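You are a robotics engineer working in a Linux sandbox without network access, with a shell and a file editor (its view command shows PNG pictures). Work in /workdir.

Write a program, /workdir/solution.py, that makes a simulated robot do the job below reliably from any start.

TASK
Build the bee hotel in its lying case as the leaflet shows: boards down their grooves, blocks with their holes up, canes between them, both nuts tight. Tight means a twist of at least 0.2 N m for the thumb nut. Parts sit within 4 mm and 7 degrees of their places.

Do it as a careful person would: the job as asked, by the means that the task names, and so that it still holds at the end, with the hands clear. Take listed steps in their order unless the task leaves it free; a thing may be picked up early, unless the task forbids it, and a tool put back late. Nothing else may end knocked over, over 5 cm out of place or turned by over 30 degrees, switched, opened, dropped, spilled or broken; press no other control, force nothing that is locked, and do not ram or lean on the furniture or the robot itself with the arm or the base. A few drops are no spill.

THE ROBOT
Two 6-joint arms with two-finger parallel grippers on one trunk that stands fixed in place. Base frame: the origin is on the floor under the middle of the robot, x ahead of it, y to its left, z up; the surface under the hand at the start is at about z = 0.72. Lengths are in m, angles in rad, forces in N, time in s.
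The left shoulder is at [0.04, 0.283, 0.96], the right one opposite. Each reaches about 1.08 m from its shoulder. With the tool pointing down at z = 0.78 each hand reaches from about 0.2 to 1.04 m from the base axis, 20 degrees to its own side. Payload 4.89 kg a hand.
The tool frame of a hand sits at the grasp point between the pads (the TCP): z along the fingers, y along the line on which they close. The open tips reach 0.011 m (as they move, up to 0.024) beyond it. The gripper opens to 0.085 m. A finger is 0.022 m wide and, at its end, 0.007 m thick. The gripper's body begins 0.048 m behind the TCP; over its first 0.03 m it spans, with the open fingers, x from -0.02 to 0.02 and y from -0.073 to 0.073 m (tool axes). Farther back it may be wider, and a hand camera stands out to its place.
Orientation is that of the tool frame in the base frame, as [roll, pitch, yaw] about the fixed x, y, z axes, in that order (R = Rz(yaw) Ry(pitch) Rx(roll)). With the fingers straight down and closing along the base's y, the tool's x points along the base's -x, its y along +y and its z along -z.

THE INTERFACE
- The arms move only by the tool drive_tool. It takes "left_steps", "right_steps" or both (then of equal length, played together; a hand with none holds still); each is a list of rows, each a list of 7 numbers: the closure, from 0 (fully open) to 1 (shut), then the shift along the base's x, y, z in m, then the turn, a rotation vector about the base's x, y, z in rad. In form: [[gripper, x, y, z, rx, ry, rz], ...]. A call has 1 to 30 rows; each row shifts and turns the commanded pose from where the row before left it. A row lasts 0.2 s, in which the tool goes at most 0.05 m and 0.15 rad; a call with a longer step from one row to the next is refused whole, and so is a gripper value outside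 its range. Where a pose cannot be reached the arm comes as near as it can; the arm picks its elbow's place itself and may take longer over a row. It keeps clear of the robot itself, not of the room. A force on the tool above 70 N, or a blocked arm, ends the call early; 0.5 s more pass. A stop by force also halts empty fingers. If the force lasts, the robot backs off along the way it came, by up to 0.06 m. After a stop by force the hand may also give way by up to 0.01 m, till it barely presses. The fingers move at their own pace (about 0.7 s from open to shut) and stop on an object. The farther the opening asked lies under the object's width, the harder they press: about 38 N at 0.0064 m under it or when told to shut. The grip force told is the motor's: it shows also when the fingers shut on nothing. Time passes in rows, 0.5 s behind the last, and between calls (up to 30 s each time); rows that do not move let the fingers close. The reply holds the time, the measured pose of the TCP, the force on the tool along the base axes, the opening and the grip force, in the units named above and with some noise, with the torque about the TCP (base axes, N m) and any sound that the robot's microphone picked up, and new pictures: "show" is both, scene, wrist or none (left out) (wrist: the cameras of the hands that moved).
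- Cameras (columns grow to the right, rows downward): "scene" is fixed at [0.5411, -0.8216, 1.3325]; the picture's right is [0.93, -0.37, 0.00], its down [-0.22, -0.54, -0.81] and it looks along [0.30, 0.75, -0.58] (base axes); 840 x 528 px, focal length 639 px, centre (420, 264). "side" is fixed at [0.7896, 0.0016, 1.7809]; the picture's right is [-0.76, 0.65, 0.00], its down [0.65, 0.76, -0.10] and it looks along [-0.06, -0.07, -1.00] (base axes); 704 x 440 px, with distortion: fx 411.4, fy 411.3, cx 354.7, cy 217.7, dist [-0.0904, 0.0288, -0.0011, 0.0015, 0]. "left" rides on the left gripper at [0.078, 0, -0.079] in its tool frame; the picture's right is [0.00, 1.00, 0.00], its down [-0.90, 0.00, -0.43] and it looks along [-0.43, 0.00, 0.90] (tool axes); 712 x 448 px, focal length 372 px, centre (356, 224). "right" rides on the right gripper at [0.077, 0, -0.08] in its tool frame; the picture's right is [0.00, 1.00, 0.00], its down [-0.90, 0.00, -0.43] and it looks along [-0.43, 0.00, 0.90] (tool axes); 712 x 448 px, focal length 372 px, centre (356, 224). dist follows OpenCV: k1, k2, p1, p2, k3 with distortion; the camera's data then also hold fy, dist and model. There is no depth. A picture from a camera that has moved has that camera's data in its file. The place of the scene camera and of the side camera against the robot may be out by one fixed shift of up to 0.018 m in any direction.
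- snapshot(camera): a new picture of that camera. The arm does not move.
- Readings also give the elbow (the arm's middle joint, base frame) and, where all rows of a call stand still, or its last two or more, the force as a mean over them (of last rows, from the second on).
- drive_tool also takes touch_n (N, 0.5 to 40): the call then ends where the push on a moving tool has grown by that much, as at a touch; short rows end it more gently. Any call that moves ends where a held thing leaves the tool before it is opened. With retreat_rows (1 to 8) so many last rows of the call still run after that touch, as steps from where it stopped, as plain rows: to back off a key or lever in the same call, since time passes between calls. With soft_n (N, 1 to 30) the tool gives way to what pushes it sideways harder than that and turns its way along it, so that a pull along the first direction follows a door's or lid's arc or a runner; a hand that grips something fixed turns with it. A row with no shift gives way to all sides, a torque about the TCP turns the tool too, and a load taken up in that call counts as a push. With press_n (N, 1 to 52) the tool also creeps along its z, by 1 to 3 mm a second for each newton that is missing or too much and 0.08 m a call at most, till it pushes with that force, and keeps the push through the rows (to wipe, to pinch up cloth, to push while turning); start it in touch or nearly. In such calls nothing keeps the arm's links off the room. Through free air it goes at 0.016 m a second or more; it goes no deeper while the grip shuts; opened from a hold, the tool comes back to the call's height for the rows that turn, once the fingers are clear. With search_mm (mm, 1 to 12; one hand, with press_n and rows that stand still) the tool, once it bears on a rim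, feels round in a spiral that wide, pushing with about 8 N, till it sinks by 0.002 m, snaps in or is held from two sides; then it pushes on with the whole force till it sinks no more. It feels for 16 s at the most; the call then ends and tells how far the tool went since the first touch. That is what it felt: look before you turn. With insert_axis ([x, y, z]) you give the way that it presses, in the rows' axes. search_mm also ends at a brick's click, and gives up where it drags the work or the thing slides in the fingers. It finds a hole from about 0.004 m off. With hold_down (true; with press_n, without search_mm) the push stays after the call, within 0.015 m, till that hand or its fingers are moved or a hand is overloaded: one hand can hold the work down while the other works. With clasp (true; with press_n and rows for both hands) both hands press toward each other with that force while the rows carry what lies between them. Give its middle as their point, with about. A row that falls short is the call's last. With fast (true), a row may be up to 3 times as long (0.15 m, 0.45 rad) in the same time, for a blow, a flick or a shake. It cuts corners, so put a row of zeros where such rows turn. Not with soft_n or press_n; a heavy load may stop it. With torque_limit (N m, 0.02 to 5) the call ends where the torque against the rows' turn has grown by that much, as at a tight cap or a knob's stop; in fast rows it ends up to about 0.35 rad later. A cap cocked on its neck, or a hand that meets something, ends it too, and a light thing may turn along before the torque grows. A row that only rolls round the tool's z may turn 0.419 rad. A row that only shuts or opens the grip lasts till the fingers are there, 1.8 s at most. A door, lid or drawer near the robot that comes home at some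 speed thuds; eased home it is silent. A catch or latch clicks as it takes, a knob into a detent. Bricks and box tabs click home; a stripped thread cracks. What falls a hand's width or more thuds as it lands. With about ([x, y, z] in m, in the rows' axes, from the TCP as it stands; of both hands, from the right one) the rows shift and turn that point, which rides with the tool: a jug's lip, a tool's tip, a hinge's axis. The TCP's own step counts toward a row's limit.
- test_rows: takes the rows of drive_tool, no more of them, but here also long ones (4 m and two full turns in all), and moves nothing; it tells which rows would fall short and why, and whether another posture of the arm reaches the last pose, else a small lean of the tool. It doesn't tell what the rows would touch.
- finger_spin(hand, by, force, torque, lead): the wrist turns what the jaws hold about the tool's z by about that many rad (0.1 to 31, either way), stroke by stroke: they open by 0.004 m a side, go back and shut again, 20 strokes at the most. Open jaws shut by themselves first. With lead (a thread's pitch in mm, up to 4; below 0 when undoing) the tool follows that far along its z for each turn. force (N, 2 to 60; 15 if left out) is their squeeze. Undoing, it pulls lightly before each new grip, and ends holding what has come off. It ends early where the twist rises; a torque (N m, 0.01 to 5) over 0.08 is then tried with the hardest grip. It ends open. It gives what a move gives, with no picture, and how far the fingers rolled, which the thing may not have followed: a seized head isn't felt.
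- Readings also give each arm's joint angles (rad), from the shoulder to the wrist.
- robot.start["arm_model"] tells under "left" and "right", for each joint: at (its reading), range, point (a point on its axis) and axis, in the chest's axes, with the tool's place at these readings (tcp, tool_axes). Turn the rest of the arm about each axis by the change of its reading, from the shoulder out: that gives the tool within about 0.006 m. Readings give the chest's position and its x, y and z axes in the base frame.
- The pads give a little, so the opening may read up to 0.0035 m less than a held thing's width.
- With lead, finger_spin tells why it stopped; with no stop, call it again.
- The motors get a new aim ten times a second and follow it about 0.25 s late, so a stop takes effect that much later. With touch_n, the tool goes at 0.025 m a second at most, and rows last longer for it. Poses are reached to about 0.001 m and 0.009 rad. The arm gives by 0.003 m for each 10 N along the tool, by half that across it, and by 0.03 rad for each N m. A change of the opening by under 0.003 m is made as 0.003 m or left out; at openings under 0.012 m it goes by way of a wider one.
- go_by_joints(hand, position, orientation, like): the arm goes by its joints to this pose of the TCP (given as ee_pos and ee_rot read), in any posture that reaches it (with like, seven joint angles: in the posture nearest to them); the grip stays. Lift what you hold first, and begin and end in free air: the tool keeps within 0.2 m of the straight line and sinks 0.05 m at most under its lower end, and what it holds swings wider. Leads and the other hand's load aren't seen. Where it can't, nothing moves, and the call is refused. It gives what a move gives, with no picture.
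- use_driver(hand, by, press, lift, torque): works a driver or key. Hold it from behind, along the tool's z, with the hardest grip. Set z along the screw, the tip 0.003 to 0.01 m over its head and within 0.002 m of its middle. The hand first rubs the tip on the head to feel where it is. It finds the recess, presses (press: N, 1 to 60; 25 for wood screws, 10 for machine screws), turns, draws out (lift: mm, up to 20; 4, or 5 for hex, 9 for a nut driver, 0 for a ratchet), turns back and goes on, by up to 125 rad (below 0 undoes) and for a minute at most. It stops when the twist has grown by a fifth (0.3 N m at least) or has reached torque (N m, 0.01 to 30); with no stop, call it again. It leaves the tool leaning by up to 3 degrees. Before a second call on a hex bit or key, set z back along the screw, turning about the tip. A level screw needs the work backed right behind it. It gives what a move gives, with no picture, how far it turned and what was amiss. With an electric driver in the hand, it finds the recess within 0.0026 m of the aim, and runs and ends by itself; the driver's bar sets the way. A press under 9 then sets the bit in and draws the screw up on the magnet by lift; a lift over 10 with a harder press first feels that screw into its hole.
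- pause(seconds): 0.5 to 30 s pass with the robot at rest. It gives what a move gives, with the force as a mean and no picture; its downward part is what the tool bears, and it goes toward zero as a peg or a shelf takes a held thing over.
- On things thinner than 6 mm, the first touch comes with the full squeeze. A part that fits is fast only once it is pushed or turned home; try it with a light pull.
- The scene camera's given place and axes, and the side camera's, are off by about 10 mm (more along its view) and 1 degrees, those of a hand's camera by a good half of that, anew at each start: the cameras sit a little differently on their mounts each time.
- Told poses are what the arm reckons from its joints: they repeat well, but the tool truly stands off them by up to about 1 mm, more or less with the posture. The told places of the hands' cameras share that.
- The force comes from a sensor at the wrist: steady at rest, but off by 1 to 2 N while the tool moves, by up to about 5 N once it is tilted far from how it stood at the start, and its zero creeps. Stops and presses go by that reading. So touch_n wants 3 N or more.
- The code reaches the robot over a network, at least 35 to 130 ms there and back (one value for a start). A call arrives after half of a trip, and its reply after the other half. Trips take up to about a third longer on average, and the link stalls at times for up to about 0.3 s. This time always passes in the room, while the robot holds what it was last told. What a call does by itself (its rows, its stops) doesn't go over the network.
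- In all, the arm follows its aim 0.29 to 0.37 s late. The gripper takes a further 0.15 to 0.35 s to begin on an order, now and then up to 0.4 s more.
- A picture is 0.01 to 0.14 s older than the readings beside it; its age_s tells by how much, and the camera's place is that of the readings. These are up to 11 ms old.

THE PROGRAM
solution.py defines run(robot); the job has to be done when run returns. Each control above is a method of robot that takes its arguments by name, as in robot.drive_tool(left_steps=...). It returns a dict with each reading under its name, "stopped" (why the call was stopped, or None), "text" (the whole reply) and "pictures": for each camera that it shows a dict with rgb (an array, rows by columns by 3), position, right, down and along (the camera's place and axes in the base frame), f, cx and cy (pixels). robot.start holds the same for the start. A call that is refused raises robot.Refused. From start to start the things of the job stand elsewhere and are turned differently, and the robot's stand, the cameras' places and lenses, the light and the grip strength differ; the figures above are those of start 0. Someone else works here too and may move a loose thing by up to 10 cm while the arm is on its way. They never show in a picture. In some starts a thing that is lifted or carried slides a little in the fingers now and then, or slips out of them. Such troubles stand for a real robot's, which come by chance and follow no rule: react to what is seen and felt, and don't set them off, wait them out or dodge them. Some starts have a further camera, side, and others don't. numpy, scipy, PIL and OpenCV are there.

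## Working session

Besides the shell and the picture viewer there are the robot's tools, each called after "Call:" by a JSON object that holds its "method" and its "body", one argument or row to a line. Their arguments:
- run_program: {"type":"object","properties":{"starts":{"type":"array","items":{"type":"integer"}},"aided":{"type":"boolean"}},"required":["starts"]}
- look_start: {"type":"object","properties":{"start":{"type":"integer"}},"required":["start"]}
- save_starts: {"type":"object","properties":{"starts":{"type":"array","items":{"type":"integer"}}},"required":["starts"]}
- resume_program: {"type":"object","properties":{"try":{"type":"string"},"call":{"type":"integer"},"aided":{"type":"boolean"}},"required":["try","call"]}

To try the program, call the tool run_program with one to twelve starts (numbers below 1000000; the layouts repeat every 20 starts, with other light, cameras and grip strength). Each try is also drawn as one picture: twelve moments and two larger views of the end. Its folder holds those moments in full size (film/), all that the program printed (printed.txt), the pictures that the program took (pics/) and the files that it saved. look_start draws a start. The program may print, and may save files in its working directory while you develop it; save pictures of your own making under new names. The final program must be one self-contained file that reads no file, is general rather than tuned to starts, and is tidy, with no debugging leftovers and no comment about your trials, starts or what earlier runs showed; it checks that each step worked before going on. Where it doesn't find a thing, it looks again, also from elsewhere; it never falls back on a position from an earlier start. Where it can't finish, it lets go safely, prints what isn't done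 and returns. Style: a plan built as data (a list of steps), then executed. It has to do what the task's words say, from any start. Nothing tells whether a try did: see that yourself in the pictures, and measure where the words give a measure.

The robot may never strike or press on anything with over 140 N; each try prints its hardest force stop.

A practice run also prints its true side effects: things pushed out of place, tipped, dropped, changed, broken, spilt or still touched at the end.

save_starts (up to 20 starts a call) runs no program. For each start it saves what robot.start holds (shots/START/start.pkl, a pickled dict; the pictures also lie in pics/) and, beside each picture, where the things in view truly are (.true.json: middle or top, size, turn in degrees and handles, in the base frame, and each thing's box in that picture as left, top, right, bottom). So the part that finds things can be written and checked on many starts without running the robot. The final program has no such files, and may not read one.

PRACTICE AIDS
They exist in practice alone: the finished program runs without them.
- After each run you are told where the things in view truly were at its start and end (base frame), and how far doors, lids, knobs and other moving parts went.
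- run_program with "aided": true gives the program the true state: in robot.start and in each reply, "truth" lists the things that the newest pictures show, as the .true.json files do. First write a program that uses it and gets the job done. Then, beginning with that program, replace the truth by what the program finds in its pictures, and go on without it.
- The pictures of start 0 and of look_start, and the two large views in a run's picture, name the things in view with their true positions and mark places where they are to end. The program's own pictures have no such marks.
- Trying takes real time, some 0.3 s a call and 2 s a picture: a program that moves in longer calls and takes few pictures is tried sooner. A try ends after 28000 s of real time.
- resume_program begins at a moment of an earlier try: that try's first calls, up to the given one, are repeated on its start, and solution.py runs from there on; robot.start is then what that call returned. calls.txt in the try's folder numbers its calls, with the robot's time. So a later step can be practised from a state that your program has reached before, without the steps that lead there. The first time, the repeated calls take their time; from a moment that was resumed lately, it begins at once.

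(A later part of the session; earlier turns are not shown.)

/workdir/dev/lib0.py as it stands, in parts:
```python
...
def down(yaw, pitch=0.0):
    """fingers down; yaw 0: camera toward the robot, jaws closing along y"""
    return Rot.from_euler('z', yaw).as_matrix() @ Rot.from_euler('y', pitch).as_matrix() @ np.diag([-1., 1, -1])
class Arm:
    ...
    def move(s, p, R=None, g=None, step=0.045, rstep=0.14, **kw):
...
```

View /workdir/view/a.png

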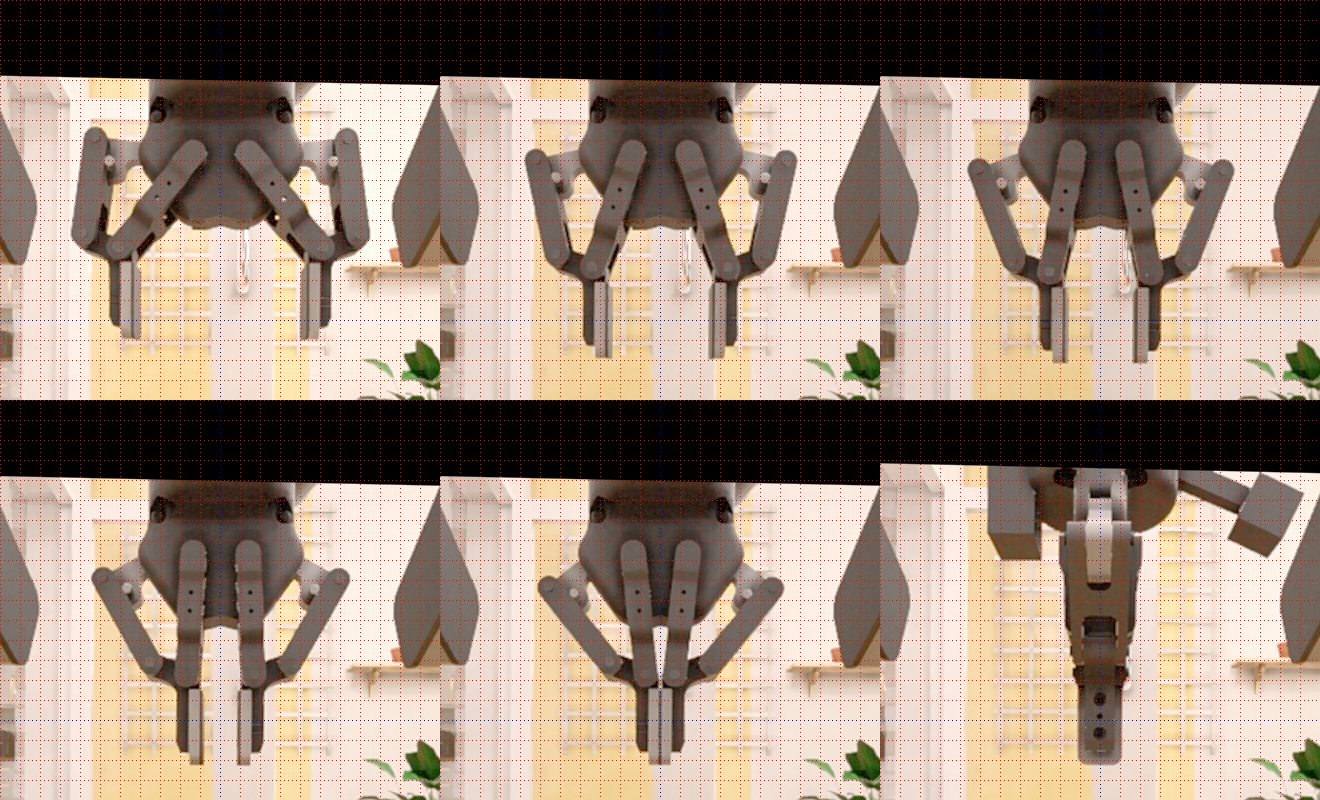

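View /workdir/view/b.png

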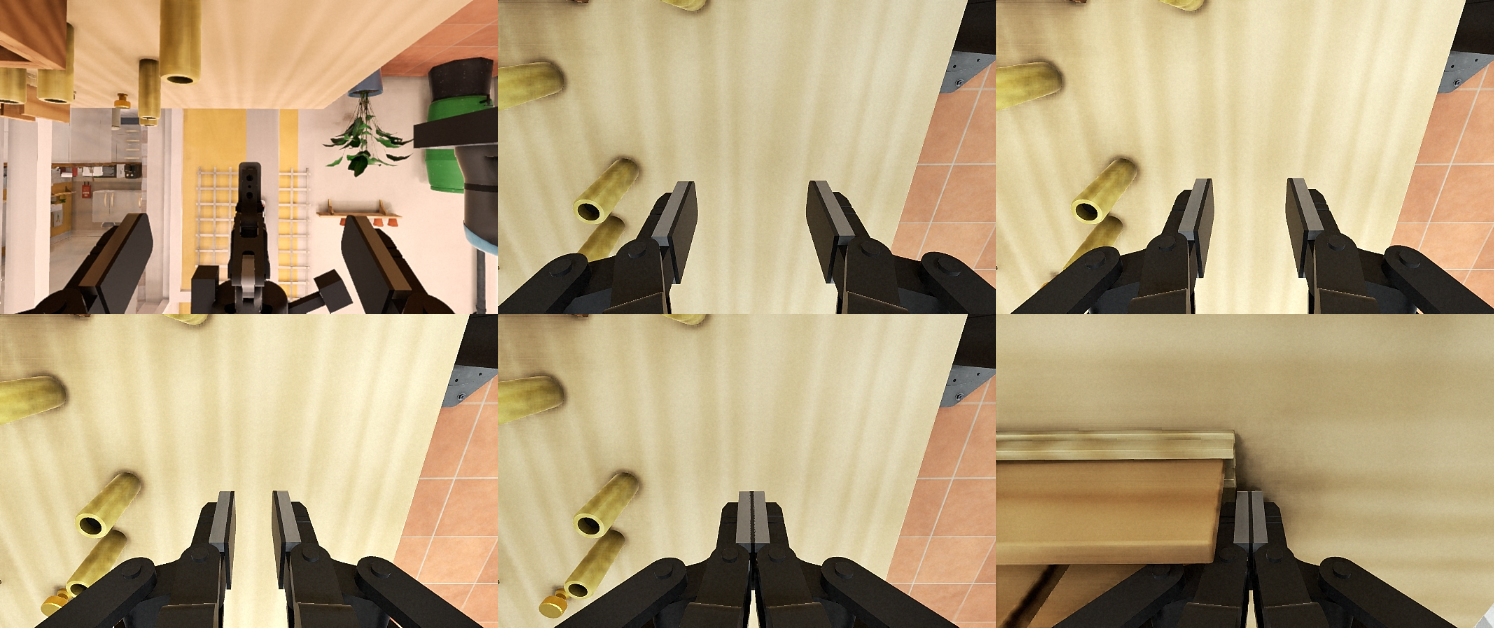

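```bash
cd /workdir
cat dev/lib0.py > solution.py; cat >> solution.py <<'E'
def run(robot):
    R=Arm(robot,'right'); L=Arm(robot,'left')
    T={}
    def note(rep):
        for t in rep.get('truth') or []: T[(t['name'],tuple(np.round(t['centre'],2)))]=t
    def shot(A,tag):
        r=A.shot(tag); note(r); A.log[-1]['hand']=A.h
    note(robot.start)
    L.move([.55,.40,1.0],down(0))
    for x,y in [(.55,-.15),(.78,-.15),(.80,-.45),(.55,-.45)]:
        R.move([x,y,1.0],down(0)); shot(R,'survey')
    case=[t for t in T.values() if t['name']=='hotel case'][0]; c=np.array(case['centre'])
    def look(A,c,z,yaw,tag,back=.0):
        d=np.array([np.cos(yaw),np.sin(yaw),0]); p=np.array([c[0],c[1],z])+d*back
        ax=np.array([.06,.42 if A.h=='left' else -.42,z]); r=np.linalg.norm(p-ax); u=(p-ax)/r
        Rm=down(yaw)
        if r>.89: Rm=Rot.from_rotvec(np.cross([0,0,-1],u)*min(.5,(r-.89)/.22)).as_matrix()@Rm
        A.move(p,Rm); shot(A,tag)
    for yaw,z in [(0,.93),(1.3,.9),(2.6,.9),(1.3,.95),(0,.89),(-1.3,.9),(-2.6,.9),(-1.3,.95)]: look(R,c,z,yaw,'case')
    for n in ('timber block','clay block','yellow gable'):
        for t in [t for t in T.values() if t['name']==n]:
            y=(np.radians(t['yaw'])+np.pi)%np.pi-np.pi/2
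            look(R,t['centre'],.85,y,n)
    R.move([.55,-.45,1.0],down(0))
    for x,y in [(.55,.2),(.78,.2)]:
        L.move([x,y,1.0],down(0)); shot(L,'survey')
    for yaw,z in [(0,.93),(1.3,.9),(2.6,.9),(1.3,.95),(0,.89),(-1.3,.9),(-2.6,.9),(-1.3,.95)]: look(L,c,z,yaw,'case')
    t=[t for t in T.values() if t['name']=='grooved shelf'][0]
    for yaw in (-1.57,0,1.57): look(L,t['centre'],.86,yaw,'rack')
    for n in ('thumb nut','bamboo cane'):
        t=[t for t in T.values() if t['name']==n][0]; look(L,t['centre'],.82,0,n)
    L.move([.6,.3,.9],down(0))
    def rows(rr,**kw):
        r=robot.drive_tool(left_steps=[[0,*x,0,0,0] for x in rr],**kw); print(r['left_ee_pos'],r['left_ee_rot'])
    for k in range(3):
        rows([(.04,.03,0),(-.04,-.03,0),(0,0,0)])
        rows([(.04,.03,0),(-.04,-.03,.003),(0,0,-.003),(0,0,0)])
        rows([(0,0,.003),(0,0,-.003),(0,0,0)])
        rows([(0,0,.006),(0,0,-.006),(0,0,0)])
    pickle.dump(dict(log=R.log+L.log,truth=list(T.values())),open('log.pkl','wb'))
E
```

```text
(no output)
```

Call:
{"method": "run_program", "body": {
  "starts": [0,1,23,44,65,88,113,134,155,177],
  "aided": true
}}

```text
start 0: the program ran to its end; ended at 106 s after 79 calls; force stops 0; side effects: none; picture: runs/004_start0/film.png
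truly, at the start (base frame, m): hotel case middle [0.808, -0.098, 0.754], turned -97.0 degrees; grooved shelf middle [0.958, 0.175, 0.75], turned -90.0 degrees; divider middle [0.91, 0.234, 0.75], turned -90.0 degrees; divider middle [0.91, 0.114, 0.75], turned -90.0 degrees; timber block middle [0.846, -0.306, 0.752], turned -108.0 degrees; timber block middle [0.846, -0.407, 0.752], turned -52.0 degrees; clay block middle [0.936, -0.307, 0.752], turned -76.0 degrees; clay block middle [1.021, -0.389, 0.752], turned -101.0 degrees; bamboo cane middle [0.643, 0.004, 0.753], turned -87.0 degrees; bamboo cane middle [0.766, 0.063, 0.753], turned -82.0 degrees; bamboo cane middle [0.852, 0.072, 0.753], turned 174.0 degrees; bamboo cane middle [0.81, 0.066, 0.753], turned -89.0 degrees; bamboo cane middle [0.72, 0.149, 0.753], turned -77.0 degrees; bamboo cane middle [0.747, 0.216, 0.753], turned -101.0 degrees; yellow gable middle [0.644, -0.324, 0.733], turned 11.0 degrees; thumb nut middle [0.829, 0.3, 0.732], turned -75.0 degrees
truly, at the end (base frame, m): hotel case middle [0.808, -0.098, 0.754], turned -97.0 degrees; grooved shelf middle [0.958, 0.175, 0.75], turned -90.0 degrees; divider middle [0.91, 0.234, 0.75], turned -90.0 degrees; divider middle [0.91, 0.114, 0.75], turned -90.0 degrees; timber block middle [0.846, -0.306, 0.752], turned -108.0 degrees; timber block middle [0.846, -0.407, 0.752], turned -52.0 degrees; clay block middle [0.936, -0.307, 0.752], turned -76.0 degrees; clay block middle [1.021, -0.389, 0.752], turned -101.0 degrees; bamboo cane middle [0.643, 0.004, 0.753], turned -87.0 degrees; bamboo cane middle [0.766, 0.063, 0.753], turned -82.0 degrees; bamboo cane middle [0.852, 0.072, 0.753], turned 174.0 degrees; bamboo cane middle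 [0.81, 0.066, 0.753], turned -89.0 degrees; bamboo cane middle [0.72, 0.149, 0.753], turned -77.0 degrees; bamboo cane middle [0.747, 0.216, 0.753], turned -101.0 degrees; yellow gable middle [0.644, -0.324, 0.733], turned 11.0 degrees; thumb nut middle [0.829, 0.3, 0.732], turned -75.0 degrees
[0.5996, 0.3004, 0.8993] [3.14, 0.0, -3.141]
[0.5997, 0.3004, 0.8997] [3.14, -0.002, -3.141]
[0.5998, 0.3004, 0.8993] [3.14, -0.002, -3.141]
[0.5996, 0.3002, 0.8991] [3.14, -0.002, -3.141]
[0.5998, 0.3003, 0.8989] [3.14, 0.0, -3.141]
[0.6002, 0.3, 0.8994] [3.14, 0.0, 3.14]
[0.5993, 0.3004, 0.8995] [3.14, -0.002, -3.141]
[0.5994, 0.3003, 0.899] [3.14, -0.002, -3.141]
[0.6001, 0.3006, 0.899] [3.14, 0.0, -3.141]
[0.5993, 0.3, 0.8996] [3.14, 0.0, -3.141]
[0.5993, 0.3001, 0.8994] [3.14, -0.002, -3.141]
[0.5994, 0.3001, 0.8995] [3.14, -0.002, -3.141]

start 1: the program ran to its end; ended at 107 s after 79 calls; force stops 0; side effects: none; picture: runs/004_start1/film.png
truly, at the start (base frame, m): hotel case middle [0.849, -0.111, 0.754], turned -93.0 degrees; grooved shelf middle [1.008, 0.155, 0.75], turned -86.0 degrees; divider middle [0.956, 0.211, 0.75], turned -86.0 degrees; divider middle [0.964, 0.092, 0.75], turned -86.0 degrees; timber block middle [0.839, -0.304, 0.752], turned 57.0 degrees; timber block middle [0.851, -0.401, 0.752], turned -123.0 degrees; clay block middle [0.932, -0.31, 0.752], turned 4.0 degrees; clay block middle [0.931, -0.423, 0.752], turned -105.0 degrees; bamboo cane middle [0.697, 0.034, 0.753], turned -123.0 degrees; bamboo cane middle [0.785, 0.07, 0.753], turned -97.0 degrees; bamboo cane middle [0.622, 0.03, 0.753], turned -74.0 degrees; bamboo cane middle [0.872, 0.17, 0.753], turned 16.0 degrees; bamboo cane middle [0.77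, 0.143, 0.753], turned -73.0 degrees; bamboo cane middle [0.69, 0.159, 0.753], turned -110.0 degrees; yellow gable middle [0.639, -0.413, 0.733], turned 122.0 degrees; thumb nut middle [0.949, 0.31, 0.732], turned -91.0 degrees
truly, at the end (base frame, m): hotel case middle [0.849, -0.111, 0.754], turned -93.0 degrees; grooved shelf middle [1.008, 0.155, 0.75], turned -86.0 degrees; divider middle [0.956, 0.211, 0.75], turned -86.0 degrees; divider middle [0.964, 0.092, 0.75], turned -86.0 degrees; timber block middle [0.839, -0.304, 0.752], turned 57.0 degrees; timber block middle [0.851, -0.401, 0.752], turned -123.0 degrees; clay block middle [0.932, -0.31, 0.752], turned 4.0 degrees; clay block middle [0.931, -0.423, 0.752], turned -105.0 degrees; bamboo cane middle [0.697, 0.034, 0.753], turned -123.0 degrees; bamboo cane middle [0.785, 0.07, 0.753], turned -97.0 degrees; bamboo cane middle [0.622, 0.03, 0.753], turned -74.0 degrees; bamboo cane middle [0.872, 0.17, 0.753], turned 16.0 degrees; bamboo cane middle [0.77, 0.143, 0.753], turned -73.0 degrees; bamboo cane middle [0.69, 0.159, 0.753], turned -110.0 degrees; yellow gable middle [0.639, -0.413, 0.733], turned 122.0 degrees; thumb nut middle [0.949, 0.31, 0.732], turned -91.0 degrees
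[0.5995, 0.2998, 0.8997] [3.136, -0.003, 3.135]
[0.5994, 0.2999, 0.8998] [3.136, -0.003, 3.135]
[0.5994, 0.2999, 0.8997] [3.136, -0.005, 3.135]
[0.5993, 0.2999, 0.8996] [3.136, -0.005, 3.135]
[0.5995, 0.3, 0.8996] [3.136, -0.003, 3.135]
[0.5994, 0.3, 0.9] [3.136, -0.003, 3.135]
[0.5994, 0.3, 0.8995] [3.136, -0.005, 3.135]
[0.5994, 0.3, 0.9001] [3.136, -0.005, 3.135]
[0.5995, 0.3001, 0.9] [3.136, -0.003, 3.135]
[0.5994, 0.2998, 0.8997] [3.136, -0.003, 3.135]
[0.5993, 0.2998, 0.8998] [3.136, -0.005, 3.135]
[0.5992, 0.2997, 0.9] [3.136, -0.005, 3.135]

start 23: the program ran to its end; ended at 114 s after 79 calls; force stops 0; side effects: none; picture: runs/004_start23/film.png
truly, at the start (base frame, m): hotel case middle [0.688, -0.105, 0.754], turned -88.0 degrees; grooved shelf middle [0.815, 0.148, 0.75], turned -90.0 degrees; divider middle [0.768, 0.208, 0.75], turned -90.0 degrees; divider middle [0.767, 0.088, 0.75], turned -90.0 degrees; timber block middle [0.769, -0.274, 0.752], turned -37.0 degrees; timber block middle [0.828, -0.393, 0.752], turned -134.0 degrees; clay block middle [0.844, -0.224, 0.752], turned -102.0 degrees; clay block middle [0.848, -0.303, 0.752], turned 103.0 degrees; bamboo cane middle [0.634, 0.077, 0.753], turned -63.0 degrees; bamboo cane middle [0.722, 0.087, 0.753], turned -96.0 degrees; bamboo cane middle [0.582, 0.118, 0.753], turned -78.0 degrees; bamboo cane middle [0.706, 0.133, 0.753], turned -76.0 degrees; bamboo cane middle [0.671, 0.242, 0.753], turned -105.0 degrees; bamboo cane middle [0.717, 0.178, 0.753], turned -86.0 degrees; yellow gable middle [0.606, -0.328, 0.733], turned -81.0 degrees; thumb nut middle [0.815, 0.322, 0.732], turned -109.0 degrees
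truly, at the end (base frame, m): hotel case middle [0.688, -0.105, 0.754], turned -88.0 degrees; grooved shelf middle [0.815, 0.148, 0.75], turned -90.0 degrees; divider middle [0.768, 0.208, 0.75], turned -90.0 degrees; divider middle [0.767, 0.088, 0.75], turned -90.0 degrees; timber block middle [0.769, -0.274, 0.752], turned -37.0 degrees; timber block middle [0.828, -0.393, 0.752], turned -134.0 degrees; clay block middle [0.844, -0.224, 0.752], turned -102.0 degrees; clay block middle [0.848, -0.303, 0.752], turned 103.0 degrees; bamboo cane middle [0.634, 0.077, 0.753], turned -63.0 degrees; bamboo cane middle [0.722, 0.087, 0.753], turned -96.0 degrees; bamboo cane middle [0.582, 0.118, 0.753], turned -78.0 degrees; bamboo cane middle [0.706, 0.133, 0.753], turned -76.0 degrees; bamboo cane middle [0.671, 0.242, 0.753], turned -105.0 degrees; bamboo cane middle [0.717, 0.178, 0.753], turned -86.0 degrees; yellow gable middle [0.606, -0.328, 0.733], turned -81.0 degrees; thumb nut middle [0.815, 0.322, 0.732], turned -109.0 degrees
stopped stopped in row 3 (left hand): the arm was blocked; the commanded pose is now the measured one
[0.6002, 0.3011, 0.8999] [3.14, -0.004, -3.136]
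[0.5999, 0.3001, 0.8999] [3.14, -0.004, -3.136]
[0.5999, 0.3002, 0.9004] [3.14, -0.004, -3.138]
[0.5998, 0.3002, 0.9001] [3.14, -0.004, -3.138]
[0.6, 0.3005, 0.9001] [3.14, 0.0, -3.138]
[0.6002, 0.3005, 0.9002] [3.14, 0.0, -3.138]
[0.6002, 0.3004, 0.9001] [3.14, 0.0, -3.138]
[0.6002, 0.3006, 0.9006] [3.14, 0.0, -3.138]
[0.6001, 0.3008, 0.8995] [3.14, 0.0, -3.138]
[0.6002, 0.3007, 0.9003] [3.14, 0.0, -3.138]
[0.6002, 0.3007, 0.9002] [3.14, 0.0, -3.138]
[0.6001, 0.3007, 0.9007] [3.14, 0.0, -3.138]

start 44: the program ran to its end; ended at 109 s after 79 calls; force stops 0; side effects: none; picture: runs/004_start44/film.png
truly, at the start (base frame, m): hotel case middle [0.722, -0.184, 0.754], turned -86.0 degrees; grooved shelf middle [0.925, 0.081, 0.75], turned -74.0 degrees; divider middle [0.862, 0.125, 0.75], turned -74.0 degrees; divider middle [0.896, 0.01, 0.75], turned -74.0 degrees; timber block middle [0.928, -0.235, 0.752], turned -48.0 degrees; timber block middle [0.794, -0.489, 0.752], turned -90.0 degrees; clay block middle [0.923, -0.337, 0.752], turned -101.0 degrees; clay block middle [0.899, -0.481, 0.752], turned 116.0 degrees; bamboo cane middle [0.689, -0.001, 0.753], turned -106.0 degrees; bamboo cane middle [0.767, -0.003, 0.753], turned 48.0 degrees; bamboo cane middle [0.695, 0.095, 0.753], turned -115.0 degrees; bamboo cane middle [0.759, 0.092, 0.753], turned -141.0 degrees; bamboo cane middle [0.606, 0.087, 0.753], turned -126.0 degrees; bamboo cane middle [0.646, 0.154, 0.753], turned -72.0 degrees; yellow gable middle [0.653, -0.572, 0.733], turned -159.0 degrees; thumb nut middle [0.768, 0.239, 0.732], turned 81.0 degrees
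truly, at the end (base frame, m): hotel case middle [0.722, -0.184, 0.754], turned -86.0 degrees; grooved shelf middle [0.925, 0.081, 0.75], turned -74.0 degrees; divider middle [0.862, 0.125, 0.75], turned -74.0 degrees; divider middle [0.896, 0.01, 0.75], turned -74.0 degrees; timber block middle [0.928, -0.235, 0.752], turned -48.0 degrees; timber block middle [0.794, -0.489, 0.752], turned -90.0 degrees; clay block middle [0.923, -0.337, 0.752], turned -101.0 degrees; clay block middle [0.899, -0.481, 0.752], turned 116.0 degrees; bamboo cane middle [0.689, -0.001, 0.753], turned -106.0 degrees; bamboo cane middle [0.767, -0.003, 0.753], turned 48.0 degrees; bamboo cane middle [0.695, 0.095, 0.753], turned -115.0 degrees; bamboo cane middle [0.759, 0.092, 0.753], turned -141.0 degrees; bamboo cane middle [0.606, 0.087, 0.753], turned -126.0 degrees; bamboo cane middle [0.646, 0.154, 0.753], turned -72.0 degrees; yellow gable middle [0.653, -0.572, 0.733], turned -159.0 degrees; thumb nut middle [0.768, 0.239, 0.732], turned 81.0 degrees
stopped stopped in row 5 (left hand): the arm was blocked; the commanded pose is now the measured one
[0.6057, 0.3042, 0.9008] [3.142, 0.002, -3.138]
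[0.6056, 0.3043, 0.9009] [3.142, 0.002, -3.138]
[0.6057, 0.3045, 0.9008] [3.142, 0.002, -3.138]
[0.6057, 0.3045, 0.9008] [3.142, 0.002, -3.138]
[0.606, 0.3046, 0.9008] [3.142, 0.002, -3.136]
[0.606, 0.3042, 0.9009] [3.142, 0.002, -3.138]
[0.606, 0.3043, 0.901] [3.142, 0.002, -3.138]
[0.6059, 0.3043, 0.9009] [3.142, 0.002, -3.138]
[0.606, 0.3042, 0.9005] [3.142, 0.002, -3.138]
[0.6053, 0.3039, 0.9007] [3.142, 0.002, -3.136]
[0.6053, 0.304, 0.9007] [3.142, 0.002, -3.138]
[0.6053, 0.304, 0.901] [3.142, 0.002, -3.138]

start 65: the program ran to its end; ended at 104 s after 79 calls; force stops 0; side effects: none; picture: runs/004_start65/film.png
truly, at the start (base frame, m): hotel case middle [0.759, -0.067, 0.754], turned -80.0 degrees; grooved shelf middle [0.896, 0.205, 0.75], turned -86.0 degrees; divider middle [0.844, 0.261, 0.75], turned -86.0 degrees; divider middle [0.853, 0.141, 0.75], turned -86.0 degrees; timber block middle [0.778, -0.252, 0.752], turned -60.0 degrees; timber block middle [0.792, -0.347, 0.752], turned -72.0 degrees; clay block middle [0.902, -0.246, 0.752], turned -109.0 degrees; clay block middle [0.884, -0.337, 0.752], turned -122.0 degrees; bamboo cane middle [0.585, 0.029, 0.753], turned -103.0 degrees; bamboo cane middle [0.686, 0.131, 0.753], turned -92.0 degrees; bamboo cane middle [0.587, 0.144, 0.753], turned -81.0 degrees; bamboo cane middle [0.785, 0.166, 0.753], turned -107.0 degrees; bamboo cane middle [0.691, 0.213, 0.753], turned 9.0 degrees; bamboo cane middle [0.763, 0.279, 0.753], turned -79.0 degrees; yellow gable middle [0.639, -0.318, 0.733], turned -8.0 degrees; thumb nut middle [0.696, 0.336, 0.732], turned -102.0 degrees
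truly, at the end (base frame, m): hotel case middle [0.759, -0.067, 0.754], turned -80.0 degrees; grooved shelf middle [0.896, 0.205, 0.75], turned -86.0 degrees; divider middle [0.844, 0.261, 0.75], turned -86.0 degrees; divider middle [0.853, 0.141, 0.75], turned -86.0 degrees; timber block middle [0.778, -0.252, 0.752], turned -60.0 degrees; timber block middle [0.792, -0.347, 0.752], turned -72.0 degrees; clay block middle [0.902, -0.246, 0.752], turned -109.0 degrees; clay block middle [0.884, -0.337, 0.752], turned -122.0 degrees; bamboo cane middle [0.585, 0.029, 0.753], turned -103.0 degrees; bamboo cane middle [0.686, 0.131, 0.753], turned -92.0 degrees; bamboo cane middle [0.587, 0.144, 0.753], turned -81.0 degrees; bamboo cane middle [0.785, 0.166, 0.753], turned -107.0 degrees; bamboo cane middle [0.691, 0.213, 0.753], turned 9.0 degrees; bamboo cane middle [0.763, 0.279, 0.753], turned -79.0 degrees; yellow gable middle [0.639, -0.318, 0.733], turned -8.0 degrees; thumb nut middle [0.696, 0.336, 0.732], turned -102.0 degrees
[0.5995, 0.3007, 0.8995] [-3.138, 0.003, -3.138]
[0.5998, 0.3006, 0.8998] [-3.138, 0.003, -3.138]
[0.5997, 0.3005, 0.8996] [-3.138, 0.003, -3.14]
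[0.5997, 0.3004, 0.8999] [-3.138, 0.003, -3.14]
[0.6, 0.3009, 0.8996] [-3.138, 0.003, -3.138]
[0.5992, 0.3004, 0.9] [-3.138, 0.003, -3.14]
[0.5993, 0.3005, 0.8999] [-3.138, 0.003, -3.14]
[0.5993, 0.3005, 0.8996] [-3.138, 0.003, -3.14]
[0.6002, 0.3007, 0.8993] [-3.138, 0.003, -3.14]
[0.5992, 0.3002, 0.9001] [-3.138, 0.003, -3.138]
[0.5993, 0.3003, 0.8998] [-3.138, 0.003, -3.14]
[0.5994, 0.3003, 0.8997] [-3.138, 0.003, -3.14]

start 88: the program ran to its end; ended at 103 s after 79 calls; force stops 0; side effects: none; picture: runs/004_start88/film.png
truly, at the start (base frame, m): hotel case middle [0.769, -0.076, 0.754], turned -83.0 degrees; grooved shelf middle [0.863, 0.187, 0.75], turned -89.0 degrees; divider middle [0.814, 0.247, 0.75], turned -89.0 degrees; divider middle [0.816, 0.127, 0.75], turned -89.0 degrees; timber block middle [0.824, -0.249, 0.752], turned -90.0 degrees; timber block middle [0.856, -0.344, 0.752], turned 165.0 degrees; clay block middle [0.958, -0.235, 0.752], turned -89.0 degrees; clay block middle [0.951, -0.323, 0.752], turned -66.0 degrees; bamboo cane middle [0.609, 0.078, 0.753], turned -28.0 degrees; bamboo cane middle [0.679, 0.105, 0.753], turned 20.0 degrees; bamboo cane middle [0.749, 0.141, 0.753], turned -120.0 degrees; bamboo cane middle [0.676, 0.16, 0.753], turned 15.0 degrees; bamboo cane middle [0.611, 0.237, 0.753], turned -125.0 degrees; bamboo cane middle [0.761, 0.219, 0.753], turned -55.0 degrees; yellow gable middle [0.722, -0.317, 0.733], turned -100.0 degrees; thumb nut middle [0.688, 0.297, 0.732], turned -136.0 degrees
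truly, at the end (base frame, m): hotel case middle [0.769, -0.076, 0.754], turned -83.0 degrees; grooved shelf middle [0.863, 0.187, 0.75], turned -89.0 degrees; divider middle [0.814, 0.247, 0.75], turned -89.0 degrees; divider middle [0.816, 0.127, 0.75], turned -89.0 degrees; timber block middle [0.824, -0.249, 0.752], turned -90.0 degrees; timber block middle [0.856, -0.344, 0.752], turned 165.0 degrees; clay block middle [0.958, -0.235, 0.752], turned -89.0 degrees; clay block middle [0.951, -0.323, 0.752], turned -66.0 degrees; bamboo cane middle [0.609, 0.078, 0.753], turned -28.0 degrees; bamboo cane middle [0.679, 0.105, 0.753], turned 20.0 degrees; bamboo cane middle [0.749, 0.141, 0.753], turned -120.0 degrees; bamboo cane middle [0.676, 0.16, 0.753], turned 15.0 degrees; bamboo cane middle [0.611, 0.237, 0.753], turned -125.0 degrees; bamboo cane middle [0.761, 0.219, 0.753], turned -55.0 degrees; yellow gable middle [0.722, -0.317, 0.733], turned -100.0 degrees; thumb nut middle [0.688, 0.297, 0.732], turned -136.0 degrees
[0.6007, 0.2999, 0.9] [-3.141, 0.007, -3.135]
[0.6009, 0.2995, 0.9001] [-3.14, 0.005, -3.134]
[0.6009, 0.2994, 0.9] [-3.14, 0.005, -3.134]
[0.6004, 0.2992, 0.9002] [-3.14, 0.005, -3.134]
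[0.6005, 0.3003, 0.9] [-3.141, 0.007, -3.135]
[0.6009, 0.2997, 0.9001] [-3.14, 0.005, -3.135]
[0.601, 0.2997, 0.8997] [-3.14, 0.005, -3.135]
[0.601, 0.2997, 0.9] [-3.14, 0.005, -3.135]
[0.6009, 0.2999, 0.9002] [3.142, 0.007, -3.135]
[0.6005, 0.2997, 0.9001] [-3.14, 0.005, -3.134]
[0.6004, 0.2996, 0.9001] [-3.14, 0.005, -3.134]
[0.6001, 0.2997, 0.9002] [-3.14, 0.005, -3.134]

start 113: the program ran to its end; ended at 110 s after 79 calls; force stops 0; side effects: none; picture: runs/004_start113/film.png
truly, at the start (base frame, m): hotel case middle [0.849, -0.105, 0.754], turned -77.0 degrees; grooved shelf middle [0.948, 0.17, 0.75], turned -101.0 degrees; divider middle [0.912, 0.237, 0.75], turned -101.0 degrees; divider middle [0.89, 0.119, 0.75], turned -101.0 degrees; timber block middle [0.847, -0.283, 0.752], turned -90.0 degrees; timber block middle [0.792, -0.394, 0.752], turned -93.0 degrees; clay block middle [0.921, -0.307, 0.752], turned -91.0 degrees; clay block middle [0.98, -0.328, 0.752], turned -79.0 degrees; bamboo cane middle [0.675, 0.065, 0.753], turned -90.0 degrees; bamboo cane middle [0.745, 0.089, 0.753], turned 59.0 degrees; bamboo cane middle [0.643, 0.108, 0.753], turned -79.0 degrees; bamboo cane middle [0.799, 0.065, 0.753], turned 135.0 degrees; bamboo cane middle [0.804, 0.141, 0.753], turned 97.0 degrees; bamboo cane middle [0.761, 0.236, 0.753], turned 155.0 degrees; yellow gable middle [0.926, -0.512, 0.733], turned -157.0 degrees; thumb nut middle [0.781, 0.314, 0.732], turned -122.0 degrees
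truly, at the end (base frame, m): hotel case middle [0.849, -0.105, 0.754], turned -77.0 degrees; grooved shelf middle [0.948, 0.17, 0.75], turned -101.0 degrees; divider middle [0.912, 0.237, 0.75], turned -101.0 degrees; divider middle [0.89, 0.119, 0.75], turned -101.0 degrees; timber block middle [0.847, -0.283, 0.752], turned -90.0 degrees; timber block middle [0.792, -0.394, 0.752], turned -93.0 degrees; clay block middle [0.921, -0.307, 0.752], turned -91.0 degrees; clay block middle [0.98, -0.328, 0.752], turned -79.0 degrees; bamboo cane middle [0.675, 0.065, 0.753], turned -90.0 degrees; bamboo cane middle [0.745, 0.089, 0.753], turned 59.0 degrees; bamboo cane middle [0.643, 0.108, 0.753], turned -79.0 degrees; bamboo cane middle [0.799, 0.065, 0.753], turned 135.0 degrees; bamboo cane middle [0.804, 0.141, 0.753], turned 97.0 degrees; bamboo cane middle [0.761, 0.236, 0.753], turned 155.0 degrees; yellow gable middle [0.926, -0.512, 0.733], turned -157.0 degrees; thumb nut middle [0.781, 0.314, 0.732], turned -122.0 degrees
[0.6009, 0.3002, 0.9003] [-3.14, 0.002, 3.138]
[0.6004, 0.2994, 0.9006] [-3.14, 0.002, 3.138]
[0.6005, 0.2996, 0.9005] [-3.14, 0.002, 3.138]
[0.6003, 0.2995, 0.9003] [-3.14, 0.002, 3.138]
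[0.6003, 0.3002, 0.9007] [-3.14, 0.002, 3.138]
[0.6007, 0.2997, 0.9007] [-3.14, 0.002, 3.138]
[0.6007, 0.2998, 0.9007] [-3.14, 0.002, 3.138]
[0.6006, 0.2997, 0.901] [-3.14, 0.002, 3.138]
[0.6007, 0.2997, 0.9001] [-3.14, 0.002, 3.138]
[0.6006, 0.2994, 0.9009] [-3.14, 0.002, 3.138]
[0.6006, 0.2995, 0.9008] [-3.14, 0.002, 3.138]
[0.6006, 0.2995, 0.9009] [-3.14, 0.002, 3.138]

start 134: the program ran to its end; ended at 108 s after 79 calls; force stops 0; side effects: none; picture: runs/004_start134/film.png
truly, at the start (base frame, m): hotel case middle [0.768, -0.175, 0.754], turned -179.0 degrees; grooved shelf middle [0.939, 0.109, 0.75], turned -88.0 degrees; divider middle [0.889, 0.167, 0.75], turned -88.0 degrees; divider middle [0.892, 0.047, 0.75], turned -88.0 degrees; timber block middle [0.841, -0.364, 0.752], turned -100.0 degrees; timber block middle [0.855, -0.469, 0.752], turned -87.0 degrees; clay block middle [0.925, -0.327, 0.752], turned -90.0 degrees; clay block middle [0.946, -0.4, 0.752], turned -90.0 degrees; bamboo cane middle [0.71, -0.028, 0.753], turned -58.0 degrees; bamboo cane middle [0.76, 0.045, 0.753], turned -95.0 degrees; bamboo cane middle [0.705, 0.11, 0.753], turned -120.0 degrees; bamboo cane middle [0.811, -0.017, 0.753], turned -95.0 degrees; bamboo cane middle [0.653, 0.073, 0.753], turned -80.0 degrees; bamboo cane middle [0.828, 0.141, 0.753], turned 68.0 degrees; yellow gable middle [0.651, -0.383, 0.733], turned 127.0 degrees; thumb nut middle [0.758, 0.26, 0.732], turned -91.0 degrees
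truly, at the end (base frame, m): hotel case middle [0.768, -0.175, 0.754], turned -179.0 degrees; grooved shelf middle [0.939, 0.109, 0.75], turned -88.0 degrees; divider middle [0.889, 0.167, 0.75], turned -88.0 degrees; divider middle [0.892, 0.047, 0.75], turned -88.0 degrees; timber block middle [0.841, -0.364, 0.752], turned -100.0 degrees; timber block middle [0.855, -0.469, 0.752], turned -87.0 degrees; clay block middle [0.925, -0.327, 0.752], turned -90.0 degrees; clay block middle [0.946, -0.4, 0.752], turned -90.0 degrees; bamboo cane middle [0.71, -0.028, 0.753], turned -58.0 degrees; bamboo cane middle [0.76, 0.045, 0.753], turned -95.0 degrees; bamboo cane middle [0.705, 0.11, 0.753], turned -120.0 degrees; bamboo cane middle [0.811, -0.017, 0.753], turned -95.0 degrees; bamboo cane middle [0.653, 0.073, 0.753], turned -80.0 degrees; bamboo cane middle [0.828, 0.141, 0.753], turned 68.0 degrees; yellow gable middle [0.651, -0.383, 0.733], turned 127.0 degrees; thumb nut middle [0.758, 0.26, 0.732], turned -91.0 degrees
[0.6147, 0.3115, 0.9] [-3.135, 0.003, -3.142]
[0.6254, 0.3204, 0.8984] [-3.135, -0.002, -3.14]
[0.6246, 0.3202, 0.8994] [-3.135, -0.002, -3.14]
[0.6247, 0.3202, 0.8996] [-3.135, -0.002, -3.14]
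[0.6498, 0.3386, 0.9003] [-3.133, -0.002, -3.14]
[0.6501, 0.3382, 0.9007] [-3.135, -0.002, -3.141]
[0.6501, 0.3382, 0.9004] [-3.135, -0.002, -3.14]
[0.65, 0.3382, 0.9] [-3.135, -0.002, -3.14]
[0.65, 0.3385, 0.8998] [-3.135, 0.0, -3.141]
[0.6501, 0.3379, 0.9005] [-3.135, -0.002, -3.14]
[0.6501, 0.3379, 0.9001] [-3.135, -0.002, -3.14]
[0.65, 0.3379, 0.9003] [-3.135, -0.002, -3.14]

start 155: the program ran to its end; ended at 104 s after 79 calls; force stops 0; side effects: none; picture: runs/004_start155/film.png
truly, at the start (base frame, m): hotel case middle [0.724, -0.136, 0.754], turned 87.0 degrees; grooved shelf middle [0.881, 0.117, 0.75], turned -87.0 degrees; divider middle [0.83, 0.175, 0.75], turned -87.0 degrees; divider middle [0.835, 0.055, 0.75], turned -87.0 degrees; timber block middle [0.874, -0.224, 0.752], turned -88.0 degrees; timber block middle [0.755, -0.376, 0.752], turned -117.0 degrees; clay block middle [0.873, -0.308, 0.752], turned 9.0 degrees; clay block middle [0.953, -0.385, 0.752], turned -125.0 degrees; bamboo cane middle [0.712, 0.086, 0.753], turned -73.0 degrees; bamboo cane middle [0.765, 0.094, 0.753], turned -82.0 degrees; bamboo cane middle [0.655, 0.137, 0.753], turned -125.0 degrees; bamboo cane middle [0.724, 0.027, 0.753], turned -121.0 degrees; bamboo cane middle [0.698, 0.225, 0.753], turned -54.0 degrees; bamboo cane middle [0.753, 0.2, 0.753], turned -89.0 degrees; yellow gable middle [0.52, -0.297, 0.733], turned 63.0 degrees; thumb nut middle [0.83, 0.272, 0.732], turned -82.0 degrees
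truly, at the end (base frame, m): hotel case middle [0.724, -0.136, 0.754], turned 87.0 degrees; grooved shelf middle [0.881, 0.117, 0.75], turned -87.0 degrees; divider middle [0.83, 0.175, 0.75], turned -87.0 degrees; divider middle [0.835, 0.055, 0.75], turned -87.0 degrees; timber block middle [0.874, -0.224, 0.752], turned -88.0 degrees; timber block middle [0.755, -0.376, 0.752], turned -117.0 degrees; clay block middle [0.873, -0.308, 0.752], turned 9.0 degrees; clay block middle [0.953, -0.385, 0.752], turned -125.0 degrees; bamboo cane middle [0.712, 0.086, 0.753], turned -73.0 degrees; bamboo cane middle [0.765, 0.094, 0.753], turned -82.0 degrees; bamboo cane middle [0.655, 0.137, 0.753], turned -125.0 degrees; bamboo cane middle [0.724, 0.027, 0.753], turned -121.0 degrees; bamboo cane middle [0.698, 0.225, 0.753], turned -54.0 degrees; bamboo cane middle [0.753, 0.2, 0.753], turned -89.0 degrees; yellow gable middle [0.52, -0.297, 0.733], turned 63.0 degrees; thumb nut middle [0.83, 0.272, 0.732], turned -82.0 degrees
[0.5995, 0.3012, 0.8996] [-3.14, 0.002, 3.142]
[0.6, 0.3001, 0.9002] [-3.14, 0.002, 3.14]
[0.6, 0.3002, 0.9001] [-3.14, 0.002, 3.14]
[0.6001, 0.3003, 0.8994] [-3.14, 0.002, 3.14]
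[0.6001, 0.3011, 0.8998] [-3.14, 0.002, 3.14]
[0.5997, 0.3004, 0.9002] [-3.14, 0.002, 3.14]
[0.5997, 0.3005, 0.9001] [-3.14, 0.002, 3.14]
[0.5996, 0.3004, 0.9] [-3.14, 0.002, 3.14]
[0.6001, 0.3007, 0.8998] [-3.14, 0.002, 3.14]
[0.5997, 0.3002, 0.8999] [-3.14, 0.002, 3.14]
[0.5997, 0.3003, 0.8998] [-3.14, 0.002, 3.14]
[0.5996, 0.3002, 0.8995] [-3.14, 0.002, 3.14]

start 177: the program ran to its end; ended at 109 s after 79 calls; force stops 0; side effects: none; picture: runs/004_start177/film.png
truly, at the start (base frame, m): hotel case middle [0.817, -0.162, 0.754], turned -95.0 degrees; grooved shelf middle [0.88, 0.106, 0.75], turned -91.0 degrees; divider middle [0.833, 0.166, 0.75], turned -91.0 degrees; divider middle [0.831, 0.046, 0.75], turned -91.0 degrees; timber block middle [0.715, -0.333, 0.752], turned -63.0 degrees; timber block middle [0.752, -0.461, 0.752], turned 37.0 degrees; clay block middle [0.91, -0.347, 0.752], turned 124.0 degrees; clay block middle [0.907, -0.427, 0.752], turned -102.0 degrees; bamboo cane middle [0.659, 0.001, 0.753], turned -113.0 degrees; bamboo cane middle [0.723, 0.045, 0.753], turned -99.0 degrees; bamboo cane middle [0.589, 0.078, 0.753], turned -103.0 degrees; bamboo cane middle [0.782, -0.006, 0.753], turned -53.0 degrees; bamboo cane middle [0.682, 0.156, 0.753], turned -68.0 degrees; bamboo cane middle [0.66, 0.092, 0.753], turned -82.0 degrees; yellow gable middle [0.636, -0.161, 0.733], turned 92.0 degrees; thumb nut middle [0.831, 0.258, 0.732], turned -115.0 degrees
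truly, at the end (base frame, m): hotel case middle [0.817, -0.162, 0.754], turned -95.0 degrees; grooved shelf middle [0.88, 0.106, 0.75], turned -91.0 degrees; divider middle [0.833, 0.166, 0.75], turned -91.0 degrees; divider middle [0.831, 0.046, 0.75], turned -91.0 degrees; timber block middle [0.715, -0.333, 0.752], turned -63.0 degrees; timber block middle [0.752, -0.461, 0.752], turned 37.0 degrees; clay block middle [0.91, -0.347, 0.752], turned 124.0 degrees; clay block middle [0.907, -0.427, 0.752], turned -102.0 degrees; bamboo cane middle [0.659, 0.001, 0.753], turned -113.0 degrees; bamboo cane middle [0.723, 0.045, 0.753], turned -99.0 degrees; bamboo cane middle [0.589, 0.078, 0.753], turned -103.0 degrees; bamboo cane middle [0.782, -0.006, 0.753], turned -53.0 degrees; bamboo cane middle [0.682, 0.156, 0.753], turned -68.0 degrees; bamboo cane middle [0.66, 0.092, 0.753], turned -82.0 degrees; yellow gable middle [0.636, -0.161, 0.733], turned 92.0 degrees; thumb nut middle [0.831, 0.258, 0.732], turned -115.0 degrees
stopped stopped in row 5 (left hand): the arm was blocked; the commanded pose is now the measured one
[0.5997, 0.2998, 0.8999] [-3.136, 0.0, -3.14]
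[0.5995, 0.2996, 0.8999] [-3.136, 0.0, -3.14]
[0.5995, 0.2997, 0.9003] [-3.136, 0.0, -3.14]
[0.5994, 0.2997, 0.9002] [-3.136, 0.0, -3.14]
[0.5996, 0.2998, 0.8996] [-3.136, 0.0, -3.14]
[0.5998, 0.2996, 0.8998] [-3.136, 0.0, -3.14]
[0.5998, 0.2997, 0.8996] [-3.136, 0.0, -3.14]
[0.5997, 0.2996, 0.8997] [-3.136, 0.0, -3.14]
[0.5997, 0.3, 0.9] [-3.136, 0.0, -3.14]
[0.5996, 0.2998, 0.9004] [-3.136, 0.0, -3.14]
[0.5996, 0.2999, 0.9004] [-3.136, 0.0, -3.14]
[0.5996, 0.2997, 0.9006] [-3.136, 0.0, -3.14]
```

```bash
ls /workdir/runs
```

```text
002_start0
003_start0
004_start0
004_start1
004_start113
004_start134
004_start155
004_start177
004_start23
004_start44
004_start65
004_start88
```

```bash
cd /workdir
cd dev; python3 -c "
from common import *
for s in (23,44,177,134):
    D=pickle.load(open(f'/workdir/runs/004_start{s}/log.pkl','rb'))
    for l in D['log']:
        if l['hand']=='left':
            m=l['move']
            if s==134 and l['tag']!='case' or m['stopped']: print(s,l['tag'],m['left_ee_pos'],m['left_ee_rot'],m['left_joint angles'],m['left_elbow'],m['right_elbow'],m['stopped'], m['text'].split('\n')[-1][:150])
"; grep -n -B3 -A3 -i block ../runs/004_start23/calls.txt | head -20
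```

```text
134 survey [0.5497, 0.1995, 0.9998] [3.138, -0.002, -3.142] [0.173, 0.127, 0.0, 1.806, 1.934, 1.574, 0.171] [0.1119, 0.4041, 1.382] [0.07, -0.4161, 1.3848] None chest axes: [[1.0, -0.0001, 0.0], [0.0001, 1.0, 0.0], [0.0, 0.0, 1.0]]
134 survey [0.7807, 0.2006, 0.9996] [3.142, -0.004, 3.14] [0.117, 0.641, 0.0, 1.079, 1.717, 1.571, 0.115] [0.3121, 0.3841, 1.301] [0.07, -0.4161, 1.3848] None chest axes: [[1.0, -0.0001, -0.0001], [0.0001, 1.0, 0.0], [0.0001, 0.0, 1.0]]
134 rack [0.9385, 0.1092, 0.8606] [2.96, 0.068, 1.565] [0.187, 1.155, 0.0, 0.548, 1.895, 1.538, -1.379] [0.4411, 0.341, 1.131] [0.07, -0.4161, 1.3848] None chest axes: [[1.0, 0.0001, 0.0002], [-0.0001, 1.0, 0.0001], [-0.0002, -0.0001, 1.0]]
134 rack [0.9388, 0.1095, 0.8593] [-3.072, 0.18, -3.127] [0.187, 1.157, 0.0, 0.552, 1.897, 1.538, 0.197] [0.4411, 0.341, 1.131] [0.07, -0.4161, 1.3848] None chest axes: [[1.0, 0.0, 0.0001], [0.0, 1.0, 0.0], [-0.0001, 0.0, 1.0]]
134 rack [0.9387, 0.1093, 0.8602] [-2.96, -0.061, -1.586] [0.188, 1.157, 0.0, 0.546, 1.892, 1.543, 1.752] [0.4409, 0.3399, 1.131] [0.07, -0.4161, 1.3848] None chest axes: [[1.0, 0.0, 0.0], [0.0, 1.0, 0.0], [0.0, 0.0, 1.0]]
134 thumb nut [0.7582, 0.2606, 0.82] [-3.141, -0.002, -3.141] [0.037, 0.716, 0.0, 1.449, 2.162, 1.571, 0.035] [0.338, 0.4029, 1.2811] [0.07, -0.4161, 1.3848] None chest axes: [[1.0, 0.0001, 0.0], [-0.0001, 1.0, 0.0001], [0.0, -0.0001, 1.0]]
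134 bamboo cane [0.7099, -0.0284, 0.8196] [3.136, -0.004, -3.14] [0.435, 0.874, 0.0, 1.145, 2.014, 1.573, 0.436] [0.3529, 0.276, 1.2319] [0.07, -0.4161, 1.3848] None chest axes: [[1.0, -0.0001, 0.0], [0.0001, 1.0, 0.0001], [0.0, -0.0001, 1.0]]
```

```bash
cd /workdir/dev; python3 -c "
from common import *
for s in (23,44,177,134,0):
    D=pickle.load(open(f'/workdir/runs/004_start{s}/log.pkl','rb'))
    l=D['log'][-1]['move']; print(s,l['left_ee_pos'],l['left_ee_rot'],l['left_joint angles'],l['t'])
    print([ (l['tag'],l['move']['t'],l['move']['stopped']) for l in D['log'] if l['move']['stopped']])
"; tail -16 ../runs/004_start23/calls.txt;  tail -14 ../runs/004_start134/calls.txt; head -3 ../runs/004_start23/printed.txt
```

```text
23 [0.6344, 0.0769, 0.8204] [3.141, -0.005, 3.138] [0.337, 0.623, 0.0, 1.613, 2.231, 1.569, 0.332] 94.4
[]
44 [0.6893, -0.0016, 0.8195] [3.14, 0.002, 3.138] [0.414, 0.801, 0.0, 1.29, 2.091, 1.574, 0.41] 91.3
[]
177 [0.6588, 0.0006, 0.8202] [3.138, -0.004, -3.14] [0.428, 0.745, 0.0, 1.389, 2.131, 1.573, 0.429] 90.8
[]
134 [0.7099, -0.0284, 0.8196] [3.136, -0.004, -3.14] [0.435, 0.874, 0.0, 1.145, 2.014, 1.573, 0.436] 89.1
[]
0 [0.6424, 0.0039, 0.8206] [3.141, -0.001, 3.14] [0.431, 0.714, 0.0, 1.449, 2.161, 1.569, 0.429] 88.0
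[]
64 91.9 s snapshot
65 94.4 s drive_tool
66 94.5 s snapshot
67 96.5 s drive_tool
68 97.9 s drive_tool
69 99.5 s drive_tool
70 100.9 s drive_tool
71 102.3 s drive_tool
72 103.6 s drive_tool
73 105.2 s drive_tool
74 106.6 s drive_tool
75 108.0 s drive_tool
76 109.4 s drive_tool
77 111.0 s drive_tool
78 112.4 s drive_tool
79 113.8 s drive_tool
66 89.2 s snapshot
67 91.6 s drive_tool
68 92.6 s drive_tool
69 93.6 s drive_tool
70 95.0 s drive_tool
71 96.4 s drive_tool
72 97.5 s drive_tool
73 99.1 s drive_tool
74 100.4 s drive_tool
75 101.8 s drive_tool
76 103.2 s drive_tool
77 104.8 s drive_tool
78 106.2 s drive_tool
79 107.6 s drive_tool
stopped stopped in row 3 (left hand): the arm was blocked; the commanded pose is now the measured one
[0.6002, 0.3011, 0.8999] [3.14, -0.004, -3.136]
[0.5999, 0.3001, 0.8999] [3.14, -0.004, -3.136]
```

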